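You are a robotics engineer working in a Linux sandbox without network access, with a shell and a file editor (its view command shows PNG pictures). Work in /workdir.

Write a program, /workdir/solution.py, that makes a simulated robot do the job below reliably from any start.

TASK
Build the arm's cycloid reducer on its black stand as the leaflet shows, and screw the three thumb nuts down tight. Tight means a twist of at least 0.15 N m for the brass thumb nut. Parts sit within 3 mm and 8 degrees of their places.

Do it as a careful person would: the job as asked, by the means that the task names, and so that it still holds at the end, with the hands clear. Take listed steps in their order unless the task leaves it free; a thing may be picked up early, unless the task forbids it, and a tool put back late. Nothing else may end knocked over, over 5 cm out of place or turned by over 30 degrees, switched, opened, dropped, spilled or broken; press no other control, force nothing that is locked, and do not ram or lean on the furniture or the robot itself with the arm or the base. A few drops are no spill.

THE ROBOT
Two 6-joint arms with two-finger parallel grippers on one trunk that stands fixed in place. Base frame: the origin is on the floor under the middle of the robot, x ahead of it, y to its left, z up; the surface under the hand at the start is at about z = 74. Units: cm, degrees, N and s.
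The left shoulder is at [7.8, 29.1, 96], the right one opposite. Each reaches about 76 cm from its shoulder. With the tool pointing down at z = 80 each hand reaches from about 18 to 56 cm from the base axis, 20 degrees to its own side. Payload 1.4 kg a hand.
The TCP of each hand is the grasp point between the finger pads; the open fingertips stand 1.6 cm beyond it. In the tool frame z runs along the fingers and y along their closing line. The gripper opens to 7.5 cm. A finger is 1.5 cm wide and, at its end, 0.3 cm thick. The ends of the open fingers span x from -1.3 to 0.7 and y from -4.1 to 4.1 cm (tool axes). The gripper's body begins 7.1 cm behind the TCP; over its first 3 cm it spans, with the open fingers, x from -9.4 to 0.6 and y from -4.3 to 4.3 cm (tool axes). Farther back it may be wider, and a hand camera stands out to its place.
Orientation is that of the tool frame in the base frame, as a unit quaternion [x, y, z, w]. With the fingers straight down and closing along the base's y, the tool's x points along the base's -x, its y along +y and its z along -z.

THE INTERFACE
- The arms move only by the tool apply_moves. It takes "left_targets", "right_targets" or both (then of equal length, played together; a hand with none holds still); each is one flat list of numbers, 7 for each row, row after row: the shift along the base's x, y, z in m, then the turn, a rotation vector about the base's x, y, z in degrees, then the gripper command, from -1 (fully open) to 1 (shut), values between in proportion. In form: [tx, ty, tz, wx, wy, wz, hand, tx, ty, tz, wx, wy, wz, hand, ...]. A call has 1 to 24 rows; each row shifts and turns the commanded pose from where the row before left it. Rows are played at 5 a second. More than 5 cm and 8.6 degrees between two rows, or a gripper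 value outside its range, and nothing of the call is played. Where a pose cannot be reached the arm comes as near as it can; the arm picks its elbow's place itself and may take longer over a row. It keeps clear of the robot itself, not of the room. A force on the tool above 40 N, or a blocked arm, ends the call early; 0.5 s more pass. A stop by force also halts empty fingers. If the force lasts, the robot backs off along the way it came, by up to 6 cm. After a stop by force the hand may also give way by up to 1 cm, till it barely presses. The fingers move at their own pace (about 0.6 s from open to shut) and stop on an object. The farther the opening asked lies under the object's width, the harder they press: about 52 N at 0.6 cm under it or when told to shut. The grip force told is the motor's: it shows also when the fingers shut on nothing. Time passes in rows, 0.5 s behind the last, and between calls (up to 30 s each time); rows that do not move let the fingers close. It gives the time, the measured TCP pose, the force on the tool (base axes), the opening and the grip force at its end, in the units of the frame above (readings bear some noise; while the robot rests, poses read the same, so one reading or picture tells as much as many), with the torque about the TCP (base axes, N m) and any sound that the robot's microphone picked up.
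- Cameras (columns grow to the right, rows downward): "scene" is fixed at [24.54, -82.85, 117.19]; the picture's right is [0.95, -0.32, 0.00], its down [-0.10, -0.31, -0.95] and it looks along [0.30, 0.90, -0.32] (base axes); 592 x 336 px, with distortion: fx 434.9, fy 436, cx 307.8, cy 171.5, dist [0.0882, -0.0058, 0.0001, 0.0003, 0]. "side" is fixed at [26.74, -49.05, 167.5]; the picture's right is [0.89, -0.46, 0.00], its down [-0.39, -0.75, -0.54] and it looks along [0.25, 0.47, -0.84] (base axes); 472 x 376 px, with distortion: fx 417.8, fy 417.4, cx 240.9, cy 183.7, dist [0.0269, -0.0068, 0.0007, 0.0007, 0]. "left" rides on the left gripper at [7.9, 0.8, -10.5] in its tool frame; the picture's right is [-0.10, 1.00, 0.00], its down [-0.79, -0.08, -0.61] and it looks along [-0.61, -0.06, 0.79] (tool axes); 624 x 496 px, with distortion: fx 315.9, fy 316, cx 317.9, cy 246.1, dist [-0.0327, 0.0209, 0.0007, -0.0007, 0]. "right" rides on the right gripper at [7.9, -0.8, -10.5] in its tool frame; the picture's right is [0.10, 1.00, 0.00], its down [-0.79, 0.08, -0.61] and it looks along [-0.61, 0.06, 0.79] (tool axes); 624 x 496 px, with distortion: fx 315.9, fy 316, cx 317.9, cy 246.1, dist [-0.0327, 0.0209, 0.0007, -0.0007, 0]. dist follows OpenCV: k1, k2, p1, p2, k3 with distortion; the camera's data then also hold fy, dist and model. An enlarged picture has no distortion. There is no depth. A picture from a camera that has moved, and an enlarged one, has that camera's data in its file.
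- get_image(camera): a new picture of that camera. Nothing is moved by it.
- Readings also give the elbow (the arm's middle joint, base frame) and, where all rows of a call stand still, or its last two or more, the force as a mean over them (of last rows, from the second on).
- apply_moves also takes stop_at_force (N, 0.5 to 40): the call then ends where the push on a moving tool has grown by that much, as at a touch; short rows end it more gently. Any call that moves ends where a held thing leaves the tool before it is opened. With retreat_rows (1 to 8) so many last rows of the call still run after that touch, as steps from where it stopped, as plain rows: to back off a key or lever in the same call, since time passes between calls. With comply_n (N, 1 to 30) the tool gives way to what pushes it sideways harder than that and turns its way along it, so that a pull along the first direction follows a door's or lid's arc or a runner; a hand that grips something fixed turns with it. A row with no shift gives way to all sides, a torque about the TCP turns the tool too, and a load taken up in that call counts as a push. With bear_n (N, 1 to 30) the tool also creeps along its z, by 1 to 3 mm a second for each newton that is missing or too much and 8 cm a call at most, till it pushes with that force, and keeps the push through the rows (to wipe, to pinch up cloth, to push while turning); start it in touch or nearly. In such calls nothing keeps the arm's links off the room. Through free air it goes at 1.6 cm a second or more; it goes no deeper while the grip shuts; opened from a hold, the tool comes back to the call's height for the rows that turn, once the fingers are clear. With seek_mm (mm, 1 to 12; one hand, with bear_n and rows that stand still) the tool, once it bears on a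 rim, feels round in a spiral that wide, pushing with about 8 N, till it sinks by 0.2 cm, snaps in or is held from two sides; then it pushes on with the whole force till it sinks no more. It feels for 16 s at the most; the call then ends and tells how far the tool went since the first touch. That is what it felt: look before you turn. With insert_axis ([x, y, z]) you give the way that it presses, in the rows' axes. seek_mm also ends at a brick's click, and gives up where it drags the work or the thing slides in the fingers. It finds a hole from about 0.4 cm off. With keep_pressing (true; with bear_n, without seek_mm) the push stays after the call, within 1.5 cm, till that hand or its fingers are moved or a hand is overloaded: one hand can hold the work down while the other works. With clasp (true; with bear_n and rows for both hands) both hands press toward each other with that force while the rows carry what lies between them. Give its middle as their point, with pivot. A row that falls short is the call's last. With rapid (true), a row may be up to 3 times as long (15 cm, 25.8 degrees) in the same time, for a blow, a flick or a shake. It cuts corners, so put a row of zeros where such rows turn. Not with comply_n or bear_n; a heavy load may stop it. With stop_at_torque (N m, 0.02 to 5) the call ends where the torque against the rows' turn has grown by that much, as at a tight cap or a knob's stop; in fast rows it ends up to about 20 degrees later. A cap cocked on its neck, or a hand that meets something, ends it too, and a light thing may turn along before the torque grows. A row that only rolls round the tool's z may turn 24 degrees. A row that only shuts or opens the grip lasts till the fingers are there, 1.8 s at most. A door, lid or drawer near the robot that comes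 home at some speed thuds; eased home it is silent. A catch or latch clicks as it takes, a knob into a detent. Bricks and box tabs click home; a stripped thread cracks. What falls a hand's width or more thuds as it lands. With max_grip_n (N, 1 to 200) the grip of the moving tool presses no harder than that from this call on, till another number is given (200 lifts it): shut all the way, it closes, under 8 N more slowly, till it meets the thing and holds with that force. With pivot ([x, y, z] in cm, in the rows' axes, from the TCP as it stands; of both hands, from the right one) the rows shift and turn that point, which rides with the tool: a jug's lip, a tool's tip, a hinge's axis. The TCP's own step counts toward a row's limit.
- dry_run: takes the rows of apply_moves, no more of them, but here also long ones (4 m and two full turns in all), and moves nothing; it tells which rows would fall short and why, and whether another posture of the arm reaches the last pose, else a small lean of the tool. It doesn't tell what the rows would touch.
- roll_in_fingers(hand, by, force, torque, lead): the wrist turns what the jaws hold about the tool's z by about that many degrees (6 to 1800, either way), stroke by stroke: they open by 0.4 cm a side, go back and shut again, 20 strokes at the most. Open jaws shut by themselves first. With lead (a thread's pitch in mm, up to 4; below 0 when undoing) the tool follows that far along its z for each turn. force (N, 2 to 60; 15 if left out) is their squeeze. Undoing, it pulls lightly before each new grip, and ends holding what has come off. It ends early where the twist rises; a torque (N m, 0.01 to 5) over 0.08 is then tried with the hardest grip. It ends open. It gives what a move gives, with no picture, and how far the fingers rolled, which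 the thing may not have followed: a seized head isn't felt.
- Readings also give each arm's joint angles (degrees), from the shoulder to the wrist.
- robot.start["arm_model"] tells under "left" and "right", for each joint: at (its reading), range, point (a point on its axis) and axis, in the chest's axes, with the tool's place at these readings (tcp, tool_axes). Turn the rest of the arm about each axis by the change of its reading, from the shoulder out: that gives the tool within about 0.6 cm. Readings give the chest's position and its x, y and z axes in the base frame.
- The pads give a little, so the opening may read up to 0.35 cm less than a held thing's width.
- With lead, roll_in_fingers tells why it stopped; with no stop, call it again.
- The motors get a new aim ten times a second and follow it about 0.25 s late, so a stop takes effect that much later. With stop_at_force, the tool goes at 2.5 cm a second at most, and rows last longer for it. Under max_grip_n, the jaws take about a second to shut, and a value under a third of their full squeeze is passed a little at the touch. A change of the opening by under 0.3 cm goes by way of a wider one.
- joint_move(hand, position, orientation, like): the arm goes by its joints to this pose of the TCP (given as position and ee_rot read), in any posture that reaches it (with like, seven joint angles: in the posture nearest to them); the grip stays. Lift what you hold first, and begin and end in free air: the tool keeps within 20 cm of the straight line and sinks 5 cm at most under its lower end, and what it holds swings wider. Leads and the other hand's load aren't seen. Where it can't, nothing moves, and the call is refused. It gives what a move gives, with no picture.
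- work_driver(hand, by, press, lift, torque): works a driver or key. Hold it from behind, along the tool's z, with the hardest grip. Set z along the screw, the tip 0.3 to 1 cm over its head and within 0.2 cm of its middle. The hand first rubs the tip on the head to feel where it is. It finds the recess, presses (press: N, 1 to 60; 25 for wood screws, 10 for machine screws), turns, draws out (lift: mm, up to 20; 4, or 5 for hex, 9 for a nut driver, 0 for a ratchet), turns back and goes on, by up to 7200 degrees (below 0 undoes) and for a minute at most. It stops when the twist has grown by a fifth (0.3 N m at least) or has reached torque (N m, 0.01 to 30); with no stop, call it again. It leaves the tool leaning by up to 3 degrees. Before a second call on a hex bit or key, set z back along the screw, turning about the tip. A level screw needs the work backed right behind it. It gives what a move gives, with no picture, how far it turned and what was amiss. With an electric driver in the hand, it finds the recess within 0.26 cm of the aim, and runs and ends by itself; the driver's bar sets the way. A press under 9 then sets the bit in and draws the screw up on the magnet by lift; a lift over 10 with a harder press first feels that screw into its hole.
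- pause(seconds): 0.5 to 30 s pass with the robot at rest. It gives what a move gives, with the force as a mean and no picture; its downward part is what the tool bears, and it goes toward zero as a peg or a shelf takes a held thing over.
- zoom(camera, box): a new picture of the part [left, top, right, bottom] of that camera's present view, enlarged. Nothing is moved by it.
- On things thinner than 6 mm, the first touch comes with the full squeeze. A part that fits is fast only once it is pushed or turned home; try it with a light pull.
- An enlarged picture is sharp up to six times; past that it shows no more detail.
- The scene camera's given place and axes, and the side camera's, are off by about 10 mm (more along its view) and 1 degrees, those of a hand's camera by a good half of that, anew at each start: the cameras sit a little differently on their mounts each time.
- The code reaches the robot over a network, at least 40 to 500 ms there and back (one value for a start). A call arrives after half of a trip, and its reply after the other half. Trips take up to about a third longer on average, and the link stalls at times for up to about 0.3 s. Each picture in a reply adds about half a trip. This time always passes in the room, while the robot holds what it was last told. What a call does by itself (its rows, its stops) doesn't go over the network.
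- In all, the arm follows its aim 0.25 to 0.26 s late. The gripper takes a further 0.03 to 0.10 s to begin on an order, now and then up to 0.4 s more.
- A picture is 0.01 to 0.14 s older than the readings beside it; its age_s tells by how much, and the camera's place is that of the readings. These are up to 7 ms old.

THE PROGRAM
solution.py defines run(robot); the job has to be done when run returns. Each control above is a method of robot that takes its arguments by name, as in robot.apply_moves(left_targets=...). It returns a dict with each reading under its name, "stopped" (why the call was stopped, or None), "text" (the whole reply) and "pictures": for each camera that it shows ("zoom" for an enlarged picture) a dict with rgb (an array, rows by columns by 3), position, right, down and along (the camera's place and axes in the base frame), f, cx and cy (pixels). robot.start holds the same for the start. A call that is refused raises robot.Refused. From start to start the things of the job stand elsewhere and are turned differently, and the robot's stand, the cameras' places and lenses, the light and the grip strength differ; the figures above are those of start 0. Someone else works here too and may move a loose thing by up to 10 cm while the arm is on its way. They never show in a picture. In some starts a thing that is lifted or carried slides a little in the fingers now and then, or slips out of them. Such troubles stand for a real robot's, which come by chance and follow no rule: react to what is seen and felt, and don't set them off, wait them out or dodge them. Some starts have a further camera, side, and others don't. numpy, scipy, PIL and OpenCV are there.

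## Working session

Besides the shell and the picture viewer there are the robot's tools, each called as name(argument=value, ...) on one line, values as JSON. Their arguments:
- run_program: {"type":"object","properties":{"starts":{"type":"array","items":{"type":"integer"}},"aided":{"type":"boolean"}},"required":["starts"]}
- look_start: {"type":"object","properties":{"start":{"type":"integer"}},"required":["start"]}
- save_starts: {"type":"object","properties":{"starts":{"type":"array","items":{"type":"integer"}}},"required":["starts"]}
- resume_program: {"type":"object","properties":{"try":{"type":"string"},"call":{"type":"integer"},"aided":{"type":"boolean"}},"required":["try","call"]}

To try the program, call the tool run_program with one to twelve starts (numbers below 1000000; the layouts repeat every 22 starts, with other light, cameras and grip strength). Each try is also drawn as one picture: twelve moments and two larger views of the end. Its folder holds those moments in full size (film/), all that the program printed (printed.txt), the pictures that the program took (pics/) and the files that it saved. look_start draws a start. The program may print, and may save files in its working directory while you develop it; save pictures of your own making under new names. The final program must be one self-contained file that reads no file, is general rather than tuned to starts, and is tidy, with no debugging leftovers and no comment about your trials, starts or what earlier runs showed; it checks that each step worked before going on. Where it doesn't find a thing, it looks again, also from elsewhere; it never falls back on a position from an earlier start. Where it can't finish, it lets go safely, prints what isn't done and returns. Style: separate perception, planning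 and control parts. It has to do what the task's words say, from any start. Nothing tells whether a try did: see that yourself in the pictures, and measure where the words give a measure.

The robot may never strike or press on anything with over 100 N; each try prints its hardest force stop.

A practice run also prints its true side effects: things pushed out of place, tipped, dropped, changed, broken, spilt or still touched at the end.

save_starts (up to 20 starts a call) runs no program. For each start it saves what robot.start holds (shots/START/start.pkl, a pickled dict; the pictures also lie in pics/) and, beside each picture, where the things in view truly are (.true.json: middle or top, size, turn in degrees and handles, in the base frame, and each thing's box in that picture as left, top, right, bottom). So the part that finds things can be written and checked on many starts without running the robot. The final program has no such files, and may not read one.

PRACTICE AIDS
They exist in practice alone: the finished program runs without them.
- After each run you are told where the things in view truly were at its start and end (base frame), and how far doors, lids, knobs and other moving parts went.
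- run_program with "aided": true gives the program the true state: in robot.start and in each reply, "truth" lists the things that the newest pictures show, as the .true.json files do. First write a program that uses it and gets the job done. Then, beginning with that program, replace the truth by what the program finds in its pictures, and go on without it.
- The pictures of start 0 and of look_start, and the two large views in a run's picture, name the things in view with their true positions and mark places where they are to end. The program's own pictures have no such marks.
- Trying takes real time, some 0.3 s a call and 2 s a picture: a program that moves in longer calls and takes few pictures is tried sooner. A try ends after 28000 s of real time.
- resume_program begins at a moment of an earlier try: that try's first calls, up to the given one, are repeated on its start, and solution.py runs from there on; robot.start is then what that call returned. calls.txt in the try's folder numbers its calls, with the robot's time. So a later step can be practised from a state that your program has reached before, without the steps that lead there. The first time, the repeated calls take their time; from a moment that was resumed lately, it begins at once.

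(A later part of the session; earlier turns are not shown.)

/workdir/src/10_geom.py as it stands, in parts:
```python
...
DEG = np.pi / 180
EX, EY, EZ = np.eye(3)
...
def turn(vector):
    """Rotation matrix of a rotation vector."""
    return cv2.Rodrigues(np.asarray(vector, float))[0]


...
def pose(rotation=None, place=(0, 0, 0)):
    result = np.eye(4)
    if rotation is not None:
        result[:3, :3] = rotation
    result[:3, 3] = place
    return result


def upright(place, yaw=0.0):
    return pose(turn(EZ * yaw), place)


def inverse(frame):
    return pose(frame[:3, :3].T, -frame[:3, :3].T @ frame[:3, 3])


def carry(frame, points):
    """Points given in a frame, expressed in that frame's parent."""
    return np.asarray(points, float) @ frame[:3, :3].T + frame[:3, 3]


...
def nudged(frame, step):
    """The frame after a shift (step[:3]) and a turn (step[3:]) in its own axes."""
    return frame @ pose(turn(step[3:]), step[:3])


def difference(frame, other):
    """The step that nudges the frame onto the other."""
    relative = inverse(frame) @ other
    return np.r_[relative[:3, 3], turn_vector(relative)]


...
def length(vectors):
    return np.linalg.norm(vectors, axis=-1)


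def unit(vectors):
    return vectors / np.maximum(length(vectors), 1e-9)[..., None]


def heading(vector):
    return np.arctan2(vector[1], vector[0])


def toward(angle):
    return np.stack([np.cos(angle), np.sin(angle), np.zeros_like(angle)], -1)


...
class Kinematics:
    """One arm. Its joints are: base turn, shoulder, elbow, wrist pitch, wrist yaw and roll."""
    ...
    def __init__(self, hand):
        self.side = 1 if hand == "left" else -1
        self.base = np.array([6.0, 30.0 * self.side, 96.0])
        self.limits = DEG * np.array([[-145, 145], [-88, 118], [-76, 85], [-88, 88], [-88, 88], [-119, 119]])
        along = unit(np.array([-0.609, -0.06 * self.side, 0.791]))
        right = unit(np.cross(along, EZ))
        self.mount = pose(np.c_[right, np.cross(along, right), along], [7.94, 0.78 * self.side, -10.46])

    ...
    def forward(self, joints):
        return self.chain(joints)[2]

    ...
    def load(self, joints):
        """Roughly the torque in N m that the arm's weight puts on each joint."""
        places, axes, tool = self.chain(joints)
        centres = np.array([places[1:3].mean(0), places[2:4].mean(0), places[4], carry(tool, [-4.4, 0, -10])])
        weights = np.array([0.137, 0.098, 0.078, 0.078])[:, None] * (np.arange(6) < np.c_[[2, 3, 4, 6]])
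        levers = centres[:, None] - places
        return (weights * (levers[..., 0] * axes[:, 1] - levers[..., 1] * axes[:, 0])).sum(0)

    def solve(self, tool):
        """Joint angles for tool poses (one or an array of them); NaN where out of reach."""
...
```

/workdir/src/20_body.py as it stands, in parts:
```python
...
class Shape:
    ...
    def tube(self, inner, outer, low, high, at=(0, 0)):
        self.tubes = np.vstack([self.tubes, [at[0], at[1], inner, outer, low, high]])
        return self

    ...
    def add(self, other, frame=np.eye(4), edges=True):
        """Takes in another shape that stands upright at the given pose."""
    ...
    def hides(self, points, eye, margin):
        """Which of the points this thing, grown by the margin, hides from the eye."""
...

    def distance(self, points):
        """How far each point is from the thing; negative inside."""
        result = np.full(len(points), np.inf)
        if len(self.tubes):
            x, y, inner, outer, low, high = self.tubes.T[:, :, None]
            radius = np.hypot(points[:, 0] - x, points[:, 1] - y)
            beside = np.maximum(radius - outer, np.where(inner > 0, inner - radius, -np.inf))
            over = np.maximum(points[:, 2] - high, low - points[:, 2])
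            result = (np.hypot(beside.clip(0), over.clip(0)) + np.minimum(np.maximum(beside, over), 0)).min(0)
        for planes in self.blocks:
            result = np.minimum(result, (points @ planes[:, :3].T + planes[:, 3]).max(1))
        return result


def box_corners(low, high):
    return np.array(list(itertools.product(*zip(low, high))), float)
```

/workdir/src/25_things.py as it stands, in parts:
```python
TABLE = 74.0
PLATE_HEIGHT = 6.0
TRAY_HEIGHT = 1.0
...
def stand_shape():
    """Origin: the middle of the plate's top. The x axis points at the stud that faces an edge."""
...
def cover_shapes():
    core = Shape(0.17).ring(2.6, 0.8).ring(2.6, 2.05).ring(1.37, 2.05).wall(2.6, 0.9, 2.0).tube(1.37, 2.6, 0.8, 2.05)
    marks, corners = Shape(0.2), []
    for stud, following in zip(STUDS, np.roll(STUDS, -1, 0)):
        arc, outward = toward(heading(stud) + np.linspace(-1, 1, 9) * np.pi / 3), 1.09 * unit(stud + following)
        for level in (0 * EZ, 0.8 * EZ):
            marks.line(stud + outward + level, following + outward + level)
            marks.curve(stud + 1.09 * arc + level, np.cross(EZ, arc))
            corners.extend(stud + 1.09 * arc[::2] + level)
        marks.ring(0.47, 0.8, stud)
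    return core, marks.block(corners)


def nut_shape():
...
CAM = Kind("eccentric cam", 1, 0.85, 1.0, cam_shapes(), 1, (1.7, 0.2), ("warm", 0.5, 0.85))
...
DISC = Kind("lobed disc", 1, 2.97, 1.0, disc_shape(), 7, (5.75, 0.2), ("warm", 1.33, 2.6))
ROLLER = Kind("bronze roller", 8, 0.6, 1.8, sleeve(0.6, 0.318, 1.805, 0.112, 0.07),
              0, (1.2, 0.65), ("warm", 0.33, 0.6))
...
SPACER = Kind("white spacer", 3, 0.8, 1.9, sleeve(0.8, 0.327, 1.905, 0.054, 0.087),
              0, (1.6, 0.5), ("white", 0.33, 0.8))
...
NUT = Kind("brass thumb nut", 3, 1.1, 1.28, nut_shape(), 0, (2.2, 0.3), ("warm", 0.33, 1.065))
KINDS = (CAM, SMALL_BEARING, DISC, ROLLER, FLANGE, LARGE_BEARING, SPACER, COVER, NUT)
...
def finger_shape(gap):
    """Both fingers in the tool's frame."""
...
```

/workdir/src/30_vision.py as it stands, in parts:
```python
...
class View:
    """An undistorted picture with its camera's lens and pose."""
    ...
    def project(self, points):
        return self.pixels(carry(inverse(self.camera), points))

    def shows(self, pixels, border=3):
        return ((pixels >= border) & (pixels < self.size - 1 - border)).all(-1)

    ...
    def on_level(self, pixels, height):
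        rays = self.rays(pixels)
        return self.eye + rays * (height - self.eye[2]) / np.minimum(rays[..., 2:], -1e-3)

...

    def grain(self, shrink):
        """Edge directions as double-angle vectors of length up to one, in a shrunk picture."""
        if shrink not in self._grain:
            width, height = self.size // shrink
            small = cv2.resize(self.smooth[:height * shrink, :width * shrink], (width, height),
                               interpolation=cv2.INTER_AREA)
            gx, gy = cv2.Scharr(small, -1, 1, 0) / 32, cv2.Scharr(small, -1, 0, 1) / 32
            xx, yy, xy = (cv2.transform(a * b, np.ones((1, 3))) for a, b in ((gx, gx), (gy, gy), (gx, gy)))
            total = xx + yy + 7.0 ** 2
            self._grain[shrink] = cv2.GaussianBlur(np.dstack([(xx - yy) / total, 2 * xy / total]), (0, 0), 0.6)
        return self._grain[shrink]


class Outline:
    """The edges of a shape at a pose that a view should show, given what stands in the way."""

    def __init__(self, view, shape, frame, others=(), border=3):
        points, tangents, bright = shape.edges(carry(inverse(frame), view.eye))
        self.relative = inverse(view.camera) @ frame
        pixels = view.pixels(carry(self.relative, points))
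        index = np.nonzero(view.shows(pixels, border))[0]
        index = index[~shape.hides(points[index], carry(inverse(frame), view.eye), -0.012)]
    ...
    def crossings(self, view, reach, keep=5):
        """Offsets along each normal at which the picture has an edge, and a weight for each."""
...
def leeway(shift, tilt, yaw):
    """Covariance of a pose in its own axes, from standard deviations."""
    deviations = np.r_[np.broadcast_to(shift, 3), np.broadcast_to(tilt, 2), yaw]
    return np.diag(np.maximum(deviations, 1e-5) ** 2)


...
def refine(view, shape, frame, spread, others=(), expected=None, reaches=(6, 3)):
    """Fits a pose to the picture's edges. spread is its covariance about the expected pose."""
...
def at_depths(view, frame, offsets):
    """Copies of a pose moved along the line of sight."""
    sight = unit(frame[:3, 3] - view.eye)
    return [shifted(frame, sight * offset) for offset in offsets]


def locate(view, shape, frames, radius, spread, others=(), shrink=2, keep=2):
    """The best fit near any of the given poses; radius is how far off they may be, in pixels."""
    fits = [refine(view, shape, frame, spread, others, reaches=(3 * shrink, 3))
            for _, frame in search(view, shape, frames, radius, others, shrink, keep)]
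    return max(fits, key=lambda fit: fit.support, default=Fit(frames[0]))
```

```bash
cd /workdir; sed -i 's/\[-119, 119\]/[-118, 118]/' src/10_geom.py; python3 - <<'E'
s=open('src/20_body.py').read()
a=s.index("    def distance(self, points):"); b=s.index("def box_corners")
s=s[:a].rstrip('\n')+'\n\n\n'+s[b:]
open('src/20_body.py','w').write(s)
s=open('src/25_things.py').read()
s=s.replace("""        marks.ring(0.47, 0.8, stud)
""","""        marks.ring(0.47, 0.8, stud)
        for share in (0.2, 0.55, 0.8, 1):
            marks.tube(0, 4.15 - 3.1 * share, 0, 0.8, share * stud)
""")
open('src/25_things.py','w').write(s)
s=open('src/30_vision.py').read().rstrip('\n')+'''


def best_turns(view, marks, frame, period, others=(), keep=2):
    """Copies of a pose turned about its axis so that the marks fall on edges, the best first."""
    step, scores = 2 * DEG, []
    frames = [frame @ upright((0, 0, 0), yaw) for yaw in np.arange(-period / 2, period / 2, step)]
    width = max(1.0, 0.5 * step * length(marks.points[:, :2]).max() * view.focus / length(frame[:3, 3] - view.eye))
    for turned in frames:
        outline = Outline(view, marks, turned, others)
        offsets, strengths = outline.crossings(view, np.ceil(2 * width)) if len(outline.points) else np.zeros((2, 1, 1))
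        scores.append((strengths * np.exp(-0.5 * (offsets / width) ** 2)).max(1).sum() / (len(offsets) + 3))
    scores = np.array(scores)
    peaks = (scores >= np.roll(scores, 1)) & (scores >= np.roll(scores, -1))
    return [frames[index] for index in np.argsort(-scores * peaks)[:keep]]


'''
open('src/30_vision.py','w').write(s)
E
cat > src/34_calibration.py <<'E'
class ArmModel:
    """Where an arm's fingers and camera truly are at given motor angles.

    errors: an offset for each joint, its give under load, and a last small step of the tool.
    """

    SPREAD = np.r_[[3 * DEG] * 6, DEG * np.array([0, 0.1, 0.15, 0.8, 0.8, 0.8]), [0.15] * 3, [0.6 * DEG] * 3]

    def __init__(self, hand):
        self.kinematics = Kinematics(hand)
        self.mount = self.kinematics.mount
        self.errors = np.zeros(len(self.SPREAD))

    def tool(self, joints):
        bent = joints + self.errors[:6] + self.errors[6:12] * self.kinematics.load(joints)
        return nudged(self.kinematics.forward(bent), self.errors[12:])

    def camera(self, joints):
        return self.tool(joints) @ self.mount

    def jacobian(self, joints, point):
        return self.kinematics.jacobian(joints + self.errors[:6], point)

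    def rough_joints(self, tools):
        """Motor angles for one pose or an array of them, leaving out the give under load."""
        return self.kinematics.solve(tools @ inverse(nudged(np.eye(4), self.errors[12:]))) - self.errors[:6]

    def joints(self, tool):
        rough = self.rough_joints(tool)
        return rough - self.errors[6:12] * self.kinematics.load(np.nan_to_num(rough))

    def room(self, tools):
        return self.kinematics.room(self.rough_joints(tools))

    def fit_mount(self, picture, gap):
        """Finds from the fingers in its picture how the camera sits on the hand."""
        view = View(picture, self.kinematics.mount)
        guesses = at_depths(view, np.eye(4), np.arange(-2.5, 2.6, 0.25))
        fit = locate(view, finger_shape(gap), guesses, 70, leeway(0.6, 0.01, 0.01), keep=3)
        if fit.support > 0.6:
            self.mount = inverse(fit.frame) @ view.camera
        note("mount", fit.support, difference(self.kinematics.mount, self.mount))  #dev
        return fit.support > 0.6


def calibrate(sightings, stand):
    """Fits the arms' errors to sightings (model, motor angles, stand seen from the camera).

    Gives the stand's pose that goes with them.
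    """
    models = list(dict.fromkeys(model for model, _, _ in sightings))

    def apply(values):
        for model, errors in zip(models, np.split(values[4:], len(models))):
            model.errors = errors * ArmModel.SPREAD
        place = np.r_[stand[:2, 3] + 5 * values[:2], TABLE + PLATE_HEIGHT + 0.02 * values[2]]
        return upright(place, heading(stand[:, 0]) + 0.3 * values[3])

    def misfit(values):
        frame = apply(values)
        misses = np.array([difference(frame, model.camera(joints) @ seen) for model, joints, seen in sightings])
        misses /= [0.1, 0.1, 0.06, 0.003, 0.003, 0.003]
        return np.r_[(misses / (1 + (misses / 4) ** 2) ** 0.25).ravel(), values]

    result = least_squares(misfit, np.zeros(4 + len(models) * len(ArmModel.SPREAD)), max_nfev=25, ftol=1e-3)
    note("calibration", len(sightings), result.fun[:6 * len(sightings)].reshape(-1, 6).std(0), [apply(result.x)[:3, 3]] + [m.errors / np.r_[[DEG] * 12, 1, 1, 1, [DEG] * 3] for m in models])  #dev
    return apply(result.x)


E
cat > src/36_detect.py <<'E'
class Part:
    """One part, with its pose in the base frame as it was last seen."""

    def __init__(self, kind, frame, support=0.0):
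        self.kind, self.frame, self.support = kind, frame, support

    @property
    def centre(self):
        return carry(self.frame, EZ * self.kind.height / 2)

    @property
    def lying(self):
        return abs(self.frame[2, 2]) < 0.5

    @property
    def foot(self):
        """The point under its centre at the height of its lowest point."""
        cosine = min(abs(self.frame[2, 2]), 1)
        aslant = self.kind.radius * np.sqrt(1 - cosine ** 2) if cosine < 0.995 else 0
        return self.centre - EZ * (cosine * self.kind.height / 2 + aslant)

    @property
    def yaw(self):
        return heading(self.frame[:, 2 if self.lying else 0])


class Chart:
    """A level grid of square cells; its pictures have x along the columns and y along the rows."""

    def __init__(self, low, high, cell):
        self.low, self.cell = np.array(low[:2], float), cell
        self.places = np.stack(np.meshgrid(*(np.arange(a, b, cell) for a, b in zip(self.low, high))), -1)

    def cells(self, points):
        cells = np.round((np.asarray(points)[..., :2] - self.low) / self.cell).astype(int)
        return tuple(cells[..., axis].clip(0, self.places.shape[1 - axis] - 1) for axis in (1, 0))

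    def pixels(self, view, height):
        points = np.dstack([self.places, np.full(self.places.shape[:2], height)])
        return view.project(points).astype(np.float32)

    def annulus(self, inner, outer):
        reach = int(outer / self.cell) + 1
        radii = np.hypot(*np.mgrid[-reach:reach + 1, -reach:reach + 1]) * self.cell
        return ((radii >= inner) & (radii <= outer)).astype(np.uint8)

    def share(self, mask, inner, outer):
        """For each cell, the share of a ring around it that the mask fills."""
        kernel = self.annulus(inner, outer).astype(np.float32)
        return cv2.filter2D(mask.astype(np.float32), -1, kernel / kernel.sum(), borderType=cv2.BORDER_CONSTANT)


def colour_masks(colours, valid):
    """Sorts pixels by their colour next to that of the table, which is the greenest large surface."""
    red, green, blue = np.log(cv2.GaussianBlur(colours, (0, 0), 0.7) + 8).transpose(2, 0, 1)
    greenness = 2 * green - red - blue - 2 * np.maximum(red - blue, 0)
    low, high = np.percentile(greenness[valid], [70, 92])
    table = valid & (greenness >= low) & (greenness <= high)
    red, blue, light = (tone - np.median(tone[table]) for tone in (red - green, blue - green, green))
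    neutral = (red > 0.075) & (red - blue < 0.32) & (blue < 0.2)
    masks = {"table": (red < 0.075) & (red > -0.2) & (np.abs(blue) < 0.09) & (light > -0.9),
             "warm": red - blue > 0.32, "blue": blue > 0.12,
             "white": neutral & (light > -0.15), "dark": (red > 0.04) & (red - blue < 0.32) & (light < -0.15)}
    return {name: mask & valid for name, mask in masks.items()}


def peaks(score, floor, apart, most):
    """Rows and columns of the highest peaks of a score."""
    score, found = score.astype(np.float32), []
    while len(found) < most and score.max() > floor:
        row, column = np.unravel_index(score.argmax(), score.shape)
        found.append((row, column))
        cv2.circle(score, (int(column), int(row)), int(apart), 0, -1)
    return found


def dark_squares(view, hand):
    """Places that may be the stand: dark patches of its size with the table around them."""
    chart, level = Chart((15, -75), (90, 75), 0.5), TABLE + PLATE_HEIGHT
    pixels, (fingers, tool) = chart.pixels(view, level), hand
    points = carry(inverse(tool), np.dstack([chart.places, np.full(pixels.shape[:2], level)]).reshape(-1, 3))
    hidden = fingers.hides(points, carry(inverse(tool), view.eye), 0.2).reshape(pixels.shape[:2])
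    masks = colour_masks(view.colours(pixels), view.shows(pixels) & ~hidden)
    score = chart.share(masks["dark"], 0, 8.5) * np.sqrt(chart.share(masks["table"], 12, 16).clip(0))
    score -= chart.share(masks["dark"], 11.5, 14)
    return [(score[cell], np.r_[chart.places[cell], level]) for cell in peaks(score, 0.15, 24, 2)]


def recognise_stand(view, shape, place, others):
    """The stand's pose in a view that has it near the given place, however it is turned."""
    sight = unit(place - view.eye)
    frames = [guess for yaw in np.arange(0, 90, 3) * DEG for nod in np.array([-4, 0, 4]) * DEG
              for guess in at_depths(view, pose(turn(unit(np.cross(sight, EZ)) * nod) @ turn(EZ * yaw), place),
                                     (-3, -1.5, 0, 1.5, 3))]
    spread = leeway(1.5, 0.1, 0.1)
    square = locate(view, shape, frames, 130, spread, others, shrink=3, keep=5).frame
    fits = [refine(view, shape, square @ upright((0, 0, 0), yaw), spread, others) for yaw in np.arange(4) * np.pi / 2]
    note("stand", [f.support for f in fits])  #dev
    return max(fits, key=lambda fit: fit.support)


def fit_part(view, kind, frame, slack, others=(), tilt=1 * DEG, depth=None):
    """Fits a part that lies within slack of the pose, however it is turned about its axis."""
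    distance = length(frame[:3, 3] - view.eye)
    scale = view.focus / distance
    shrink = int(np.clip(round(scale / 35), 1, 3))
    depth = slack if depth is None else depth
    steps = int(depth * scale * min(kind.radius, 3) / distance / shrink + 0.5)
    offsets = np.linspace(-depth, depth, 2 * steps + 1) if steps else [0]
    yaws = np.arange(-4, 5) * 2 * np.pi / 9 / kind.fold if kind.fold and not kind.marks else [0]
    frames = [guess for yaw in yaws for guess in at_depths(view, frame @ upright((0, 0, 0), yaw), offsets)]
    spread = leeway(max(depth, 0.2), tilt, 5 * DEG if kind.fold else 0)
    fit = locate(view, kind.core, frames, slack * scale, spread, others, shrink, keep=3)
    if kind.marks and fit.support > 0.25:
        turned = [refine(view, kind.shape, guess, spread, others)
                  for guess in best_turns(view, kind.marks, fit.frame, 2 * np.pi / kind.fold, others)]
        fit.frame = max(turned, key=lambda other: other.support).frame
    return fit


class Patch:
    """What a view shows of a level surface, rectified."""

    def __init__(self, view, centre, reach=20):
        self.view, self.level = view, centre[2]
        self.chart = Chart(centre - reach, centre + reach, 0.07)
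        pixels = self.chart.pixels(view, self.level)
        self.valid = view.shows(pixels)
        colours = view.colours(pixels)
        self.masks = colour_masks(colours, self.valid)
        self.grain = edge_directions(colours) * self.valid[..., None]

    def circles(self, radius):
        """For each cell, how well edges form a circle around it."""
        reach = int(radius / self.chart.cell) + 2
        y, x = np.mgrid[-reach:reach + 1, -reach:reach + 1].astype(np.float32)
        ring = np.clip(1 - np.abs(np.hypot(x, y) - radius / self.chart.cell), 0, 1)
        ring /= ring.sum() * np.maximum(x * x + y * y, 1)
        return sum(cv2.filter2D(self.grain[..., index], -1, ring * pattern)
                   for index, pattern in enumerate((x * x - y * y, 2 * x * y)))

    def standing(self, kind, height):
        """Poses at which a part of this kind may stand on something that high."""
        eye = self.view.eye
        growth = (eye[2] - self.level) / (eye[2] - height - kind.height)
        inner, outer = np.array(kind.face) * growth
        rims = {CAM: [outer], DISC: [inner]}.get(kind, [inner, outer])
        colour = self.chart.share(self.masks[kind.colour], inner, outer)
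        score = np.mean([self.circles(rim) for rim in rims], 0) * np.clip(colour / 0.6, 0, 1)
        return [upright(np.r_[eye[:2] + (self.chart.places[cell] - eye[:2]) / growth, height])
                for cell in peaks(score, 0.17, outer / self.chart.cell, kind.count + 2)]

    def blobs(self, colour):
        """Middle and heading of each blob of that colour that is as large as a small part."""
        mask = cv2.morphologyEx(self.masks[colour].astype(np.uint8), cv2.MORPH_CLOSE, self.chart.annulus(0, 0.3))
        for contour in cv2.findContours(mask, cv2.RETR_EXTERNAL, cv2.CHAIN_APPROX_SIMPLE)[0]:
            if 0.6 < cv2.contourArea(contour) * self.chart.cell ** 2 < 8:
                middle = cv2.minAreaRect(contour)[0]
                yield np.r_[self.chart.low + np.array(middle) * self.chart.cell, self.level]

    def parts(self, others=()):
        """The parts that stand or lie in view."""
        view, found = self.view, []
        for kind in KINDS:
            for height in [self.level] + [self.level + TRAY_HEIGHT] * (kind in (ROLLER, SPACER, NUT)):
                for frame in self.standing(kind, height):
                    fit = fit_part(view, kind, frame, 0.2, others, depth=0.3)
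                    found.append(Part(kind, fit.frame, fit.support))
        found = distinct(part for part in found if part.support > 0.4)
        for kind in (ROLLER, SPACER):
            for middle in self.blobs(kind.colour):
                centre = view.on_level(view.project(middle), self.level + kind.radius)
                if all(length(part.centre - centre) > part.kind.radius + 0.4 or part.support < 0.55 for part in found):
                    fit = fit_lying(view, kind, centre, 0.5, others)
                    found.append(Part(kind, fit.frame, fit.support))
        return distinct(part for part in found if part.support > 0.4 and wholly_shown(view, part))


def fit_lying(view, kind, centre, slack, others=(), headings=np.arange(0, 180, 7.5) * DEG):
    """Fits a part that lies on its side."""
    frames = [upright(centre, yaw) @ pose(turn(EY * np.pi / 2), -EX * kind.height / 2) for yaw in headings]
    scale = view.focus / length(centre - view.eye)
    shrink = int(np.clip(round(scale / 35), 1, 3))
    guesses = [guess for frame in frames for guess in at_depths(view, frame, np.linspace(-0.7, 0.7, 3) * slack)]
    return locate(view, kind.core, guesses, slack * scale, leeway(slack, (6 * DEG, DEG), 0), others, shrink, keep=3)


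def wholly_shown(view, part):
    rim = min(part.kind.radius, 2.6) * toward(np.arange(8) * np.pi / 4)
    return view.shows(view.project(carry(part.frame, np.vstack([rim, rim + EZ * part.kind.height])))).all()


def distinct(parts):
    """Of parts that would take the same room, keeps the best supported."""
    kept = []
    for part in sorted(parts, key=lambda part: -part.support - 0.08 * min(part.kind.radius, 2.6)):
        if all(length((part.centre - other.centre)[:2]) > 0.8 * (part.kind.width + other.kind.width) / 2
               for other in kept):
            kept.append(part)
    return kept


class Scene:
    """All that is known of the table: the stand, the parts on and around it, and where it is bare."""

    def __init__(self):
        self.stand = None
        self.fitted = []
        self.loose = []
        self.chart = Chart((-20, -90), (110, 90), 0.4)
        self.bare, self.covered = np.zeros((2,) + self.chart.places.shape[:2], bool)

    def assembly(self):
        """The stand's shape with the parts that are on it; their poses are in the stand's frame."""
        shape = stand_shape()
        for part in self.fitted:
            shape.add(part.kind.core, part.frame)
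        return shape

    def take_in(self, patch, parts):
        """Notes the parts in a patch of the table, and where something else covers it."""
        explained = np.zeros(patch.valid.shape, np.uint8)
        outlines = [carry(self.stand, box_corners((-9, -9, -PLATE_HEIGHT), (9, 9, 1)))]
        for part in parts:
            rim = (part.kind.radius + 0.5) * toward(np.arange(12) * np.pi / 6)
            outlines.append(carry(part.frame, np.vstack([rim, rim + EZ * part.kind.height])))
        for points in outlines:
            shadow = patch.view.on_level(patch.view.project(points), TABLE)[:, :2]
            hull = cv2.convexHull(((shadow - patch.chart.low) / patch.chart.cell).astype(np.int32))
            cv2.fillConvexPoly(explained, hull, 1)
        cells = patch.chart.cells(self.chart.places)
        inside = (length(patch.chart.places[cells] - self.chart.places) < 0.1) & patch.valid[cells]
        self.bare |= inside & (patch.chart.share(patch.masks["table"], 0, 0.3)[cells] > 0.8)
        self.covered |= inside & ~patch.masks["table"][cells] & (explained[cells] == 0)
        self.loose = distinct(self.loose + parts)


E
python3 - <<'E'
s=open('/workdir/src/30_vision.py').read()
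a=s.index("    def grain(self, shrink):"); b=s.index("class Outline:")
s=s[:a]+'''    def grain(self, shrink):
        """The edge directions in a shrunk copy of the picture."""
        if shrink not in self._grain:
            width, height = self.size // shrink
            whole = self.smooth[:height * shrink, :width * shrink]
            self._grain[shrink] = edge_directions(cv2.resize(whole, (width, height), interpolation=cv2.INTER_AREA))
        return self._grain[shrink]


def edge_directions(colours):
    """Edge directions as double-angle vectors of length up to one."""
    gx, gy = cv2.Scharr(colours, -1, 1, 0) / 32, cv2.Scharr(colours, -1, 0, 1) / 32
    xx, yy, xy = (cv2.transform(a * b, np.ones((1, 3))) for a, b in ((gx, gx), (gy, gy), (gx, gy)))
    total = xx + yy + 7.0 ** 2
    return cv2.GaussianBlur(np.dstack([(xx - yy) / total, 2 * xy / total]), (0, 0), 0.6)


'''+s[b:]
open('/workdir/src/30_vision.py','w').write(s)
E
```

```text
(no output)
```

```bash
cd /workdir; ls; cat build.sh; wc -l src/*.py; cat src/00_head.py src/10_geom.py src/20_body.py
```

```text
__pycache__
build.sh
devlib.py
lib.py
parts_data.py
pics
runs
shots
solution.py
src
stand_fits.pkl
start0
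t1.py
t2.py
t3.py
t4.py
t5.py
t6.py
t7.py
t8.py
t9.py
tune.py
util.py
v
#!/bin/bash
# lib.py = all sources; "final" also writes solution.py
cd /workdir; cat src/*.py > lib.py
if [ "$1" = final ]; then cp lib.py solution.py; fi
   15 src/00_head.py
  160 src/10_geom.py
   97 src/20_body.py
  171 src/25_things.py
  186 src/30_vision.py
   69 src/34_calibration.py
  237 src/36_detect.py
  935 total
"""Assembles the cycloid reducer on its stand and tightens the three thumb nuts.

The file has five parts: geometry, models of the things, perception, planning and control;
the job itself comes last. Lengths are in cm, angles in radians, poses are 4 x 4 matrices.
"""
import itertools

import cv2
import numpy as np
from scipy.optimize import least_squares
from scipy.spatial import ConvexHull
from scipy.spatial.transform import Rotation

cv2.setNumThreads(1)

# ======================================================================================
# Geometry
# ======================================================================================

DEG = np.pi / 180
EX, EY, EZ = np.eye(3)
HANDS = ("left", "right")


def turn(vector):
    """Rotation matrix of a rotation vector."""
    return cv2.Rodrigues(np.asarray(vector, float))[0]


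def turn_vector(matrix):
    return Rotation.from_matrix(matrix[:3, :3]).as_rotvec()


def pose(rotation=None, place=(0, 0, 0)):
    result = np.eye(4)
    if rotation is not None:
        result[:3, :3] = rotation
    result[:3, 3] = place
    return result


def upright(place, yaw=0.0):
    return pose(turn(EZ * yaw), place)


def inverse(frame):
    return pose(frame[:3, :3].T, -frame[:3, :3].T @ frame[:3, 3])


def carry(frame, points):
    """Points given in a frame, expressed in that frame's parent."""
    return np.asarray(points, float) @ frame[:3, :3].T + frame[:3, 3]


def shifted(frame, shift):
    return pose(frame[:3, :3], frame[:3, 3] + shift)


def nudged(frame, step):
    """The frame after a shift (step[:3]) and a turn (step[3:]) in its own axes."""
    return frame @ pose(turn(step[3:]), step[:3])


def difference(frame, other):
    """The step that nudges the frame onto the other."""
    relative = inverse(frame) @ other
    return np.r_[relative[:3, 3], turn_vector(relative)]


def between(first, last, share):
    return nudged(first, difference(first, last) * share)


def length(vectors):
    return np.linalg.norm(vectors, axis=-1)


def unit(vectors):
    return vectors / np.maximum(length(vectors), 1e-9)[..., None]


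def heading(vector):
    return np.arctan2(vector[1], vector[0])


def toward(angle):
    return np.stack([np.cos(angle), np.sin(angle), np.zeros_like(angle)], -1)


def wrap(angle, period=2 * np.pi):
    return (angle + period / 2) % period - period / 2


def lean(frame):
    """Angle between the frame's z axis and its parent's."""
    return np.arccos(np.clip(frame[2, 2], -1, 1))


def hand_axes(yaw, tilt, roll=0.0):
    """Tool orientation with the fingers tilted from straight down toward the heading yaw."""
    return turn(EZ * yaw) @ turn(-EY * tilt) @ np.diag([-1.0, 1.0, -1.0]) @ turn(EZ * roll)


class Kinematics:
    """One arm. Its joints are: base turn, shoulder, elbow, wrist pitch, wrist yaw and roll."""

    AXES = np.array([EZ, EY, EY, EY, EZ, EX])
    LINKS = np.array([[2, 0, 0], [0, 0, 26.4], [24.5, 0, 6], [7.4, 0, 0], [0, 0, 0], [16.63, 0, -4.4]])
    TOOL = np.array([[0.0, 0, 1], [0, 1, 0], [-1, 0, 0]])

    def __init__(self, hand):
        self.side = 1 if hand == "left" else -1
        self.base = np.array([6.0, 30.0 * self.side, 96.0])
        self.limits = DEG * np.array([[-145, 145], [-88, 118], [-76, 85], [-88, 88], [-88, 88], [-118, 118]])
        along = unit(np.array([-0.609, -0.06 * self.side, 0.791]))
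        right = unit(np.cross(along, EZ))
        self.mount = pose(np.c_[right, np.cross(along, right), along], [7.94, 0.78 * self.side, -10.46])

    def from_reading(self, angles):
        turn_, shoulder, _, elbow, pitch, yaw, roll = angles
        return DEG * np.array([-self.side * turn_, shoulder, elbow - 90, pitch,
                               self.side * (yaw - 90), -self.side * roll])

    def chain(self, joints):
        """Each joint's place and axis, and the tool's pose."""
        rotation, place = np.eye(3), self.base
        places, axes = np.empty((6, 3)), np.empty((6, 3))
        for index in range(6):
            places[index], axes[index] = place, rotation @ self.AXES[index]
            rotation = rotation @ turn(self.AXES[index] * joints[index])
            place = place + rotation @ self.LINKS[index]
        return places, axes, pose(rotation @ self.TOOL, place)

    def forward(self, joints):
        return self.chain(joints)[2]

    def jacobian(self, joints, point):
        """How a point that rides with the tool, and the tool's orientation, move with each joint."""
        places, axes, _ = self.chain(joints)
        return np.r_[np.cross(axes, point - places).T, axes.T]

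    def load(self, joints):
        """Roughly the torque in N m that the arm's weight puts on each joint."""
        places, axes, tool = self.chain(joints)
        centres = np.array([places[1:3].mean(0), places[2:4].mean(0), places[4], carry(tool, [-4.4, 0, -10])])
        weights = np.array([0.137, 0.098, 0.078, 0.078])[:, None] * (np.arange(6) < np.c_[[2, 3, 4, 6]])
        levers = centres[:, None] - places
        return (weights * (levers[..., 0] * axes[:, 1] - levers[..., 1] * axes[:, 0])).sum(0)

    def solve(self, tool):
        """Joint angles for tool poses (one or an array of them); NaN where out of reach."""
        axes = tool[..., :3, :3] @ self.TOOL.T
        wrist = tool[..., :3, 3] - axes @ self.LINKS[5] - self.base
        base = np.arctan2(wrist[..., 1], wrist[..., 0])
        cos, sin = np.cos(base)[..., None], np.sin(base)[..., None]
        ahead = cos * axes[..., 0, :] + sin * axes[..., 1, :]
        across = cos * axes[..., 1, :] - sin * axes[..., 0, :]
        pitch = np.arctan2(-axes[..., 2, 0], ahead[..., 0])
        yaw = np.arcsin(np.clip(across[..., 0], -1, 1))
        roll = np.arctan2(-across[..., 2], across[..., 1])
        out = length(wrist[..., :2]) - self.LINKS[0, 0] - self.LINKS[3, 0] * np.cos(pitch)
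        up = wrist[..., 2] + self.LINKS[3, 0] * np.sin(pitch)
        upper, lower, span = length(self.LINKS[1]), length(self.LINKS[2]), np.hypot(out, up)
        with np.errstate(invalid="ignore"):
            bend = np.arccos((span ** 2 - upper ** 2 - lower ** 2) / (2 * upper * lower))
        shoulder = np.arctan2(out, up) - np.arctan2(lower * np.sin(bend), upper + lower * np.cos(bend))
        elbow = bend - np.arctan2(self.LINKS[2, 0], self.LINKS[2, 2])
        return np.stack([base, shoulder, elbow, pitch - shoulder - elbow, yaw, roll], -1)

    def room(self, joints):
        """The smallest angle that any joint has left to its limit; negative if there is none."""
        left = np.minimum(joints - self.limits[:, 0], self.limits[:, 1] - joints)
        return np.nan_to_num(left, nan=-1.0).min(-1)


# ======================================================================================
# Models of the things
# ======================================================================================

class Shape:
    """What a thing looks like (edges) and what room it takes (upright tubes, convex blocks)."""

    def __init__(self, step=0.1):
        self.step = step
        self.points, self.tangents, self.bright = np.zeros((3, 0, 3))
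        self.walls = np.zeros((0, 4))
        self.tubes = np.zeros((0, 6))
        self.blocks = []

    def curve(self, points, tangents, bright=0.0):
        """Edge samples; bright points to the brighter side where that is known."""
        self.points = np.vstack([self.points, points])
        self.tangents = np.vstack([self.tangents, np.broadcast_to(tangents, points.shape)])
        self.bright = np.vstack([self.bright, np.broadcast_to(bright, points.shape)])
        return self

    def ring(self, radius, height, at=(0, 0), outside=0, count=None):
        """A level circular edge; outside is 1 if it is brighter outside, -1 if inside."""
        count = count or max(12, int(2 * np.pi * radius / self.step))
        outward = toward((np.arange(count) + 0.5) * 2 * np.pi / count)
        return self.curve([at[0], at[1], height] + radius * outward, np.cross(EZ, outward), outside * outward)

    def line(self, start, end, bright=0.0, count=None):
        start, end = np.asarray(start, float), np.asarray(end, float)
        count = count or max(2, int(length(end - start) / self.step))
        shares = (np.arange(count)[:, None] + 0.5) / count
        return self.curve(start + shares * (end - start), unit(end - start), bright)

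    def tube(self, inner, outer, low, high, at=(0, 0)):
        self.tubes = np.vstack([self.tubes, [at[0], at[1], inner, outer, low, high]])
        return self

    def wall(self, radius, low, high, at=(0, 0), count=None):
        """The two straight outlines of an upright cylinder."""
        count = count or max(2, int((high - low) / self.step))
        heights = low + (np.arange(count) + 0.5) / count * (high - low)
        self.walls = np.vstack([self.walls] + [[at[0], at[1], z, side * radius] for z in heights for side in (1, -1)])
        return self

    def block(self, corners):
        self.blocks.append(np.unique(ConvexHull(corners).equations.round(6), axis=0))
        return self

    def add(self, other, frame=np.eye(4), edges=True):
        """Takes in another shape that stands upright at the given pose."""
        def moved(rows):
            return np.c_[rows[:, :2] @ frame[:2, :2].T + frame[:2, 3], rows[:, 2:]]

        if edges:
            self.curve(carry(frame, other.points), other.tangents @ frame[:3, :3].T, other.bright @ frame[:3, :3].T)
            self.walls = np.vstack([self.walls, moved(other.walls) + [0, 0, frame[2, 3], 0]])
        self.tubes = np.vstack([self.tubes, moved(other.tubes) + [0, 0, 0, 0, frame[2, 3], frame[2, 3]]])
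        self.blocks += [planes @ inverse(frame) for planes in other.blocks]
        return self

    def edges(self, eye):
        """Points, tangents and bright sides of all edges for an eye given in the thing's frame."""
        if not len(self.walls):
            return self.points, self.tangents, self.bright
        centres, radii = self.walls[:, :3], self.walls[:, 3]
        sight = eye[:2] - centres[:, :2]
        spread = np.sign(radii) * np.arccos(np.minimum(np.abs(radii) / length(sight), 1))
        outline = centres + np.abs(radii)[:, None] * toward(heading(sight.T) + spread)
        return (np.vstack([self.points, outline]), np.vstack([self.tangents, np.tile(EZ, (len(radii), 1))]),
                np.vstack([self.bright, np.zeros_like(outline)]))

    def hides(self, points, eye, margin):
        """Which of the points this thing, grown by the margin, hides from the eye."""
        rays = eye - points
        rays[np.abs(rays) < 1e-9] = 1e-9
        hidden = np.zeros(len(points), bool)
        if len(self.tubes):
            x, y, inner, outer, low, high = self.tubes.T[:, :, None]
            ends = np.stack([low - margin - points[:, 2], high + margin - points[:, 2]]) / rays[:, 2]
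            enter, leave = np.maximum(ends.min(0), 0), np.minimum(ends.max(0), 1)
            dx, dy = points[:, 0] - x, points[:, 1] - y
            nearest = np.clip(-(dx * rays[:, 0] + dy * rays[:, 1]) / (rays[:, :2] ** 2).sum(1), enter, leave)
            radii = [np.hypot(dx + at * rays[:, 0], dy + at * rays[:, 1]) for at in (nearest, enter, leave)]
            hidden = ((enter < leave) & (radii[0] < outer + margin)
                      & (np.maximum(radii[1], radii[2]) > inner - margin)).any(0)
        for planes in self.blocks:
            rate = rays @ planes[:, :3].T + 1e-12
            crossing = -(points @ planes[:, :3].T + planes[:, 3] - margin) / rate
            enter = np.where(rate < 0, crossing, 0).max(1).clip(0)
            hidden |= enter < np.where(rate > 0, crossing, 1).min(1)
        return hidden


def box_corners(low, high):
    return np.array(list(itertools.product(*zip(low, high))), float)
```

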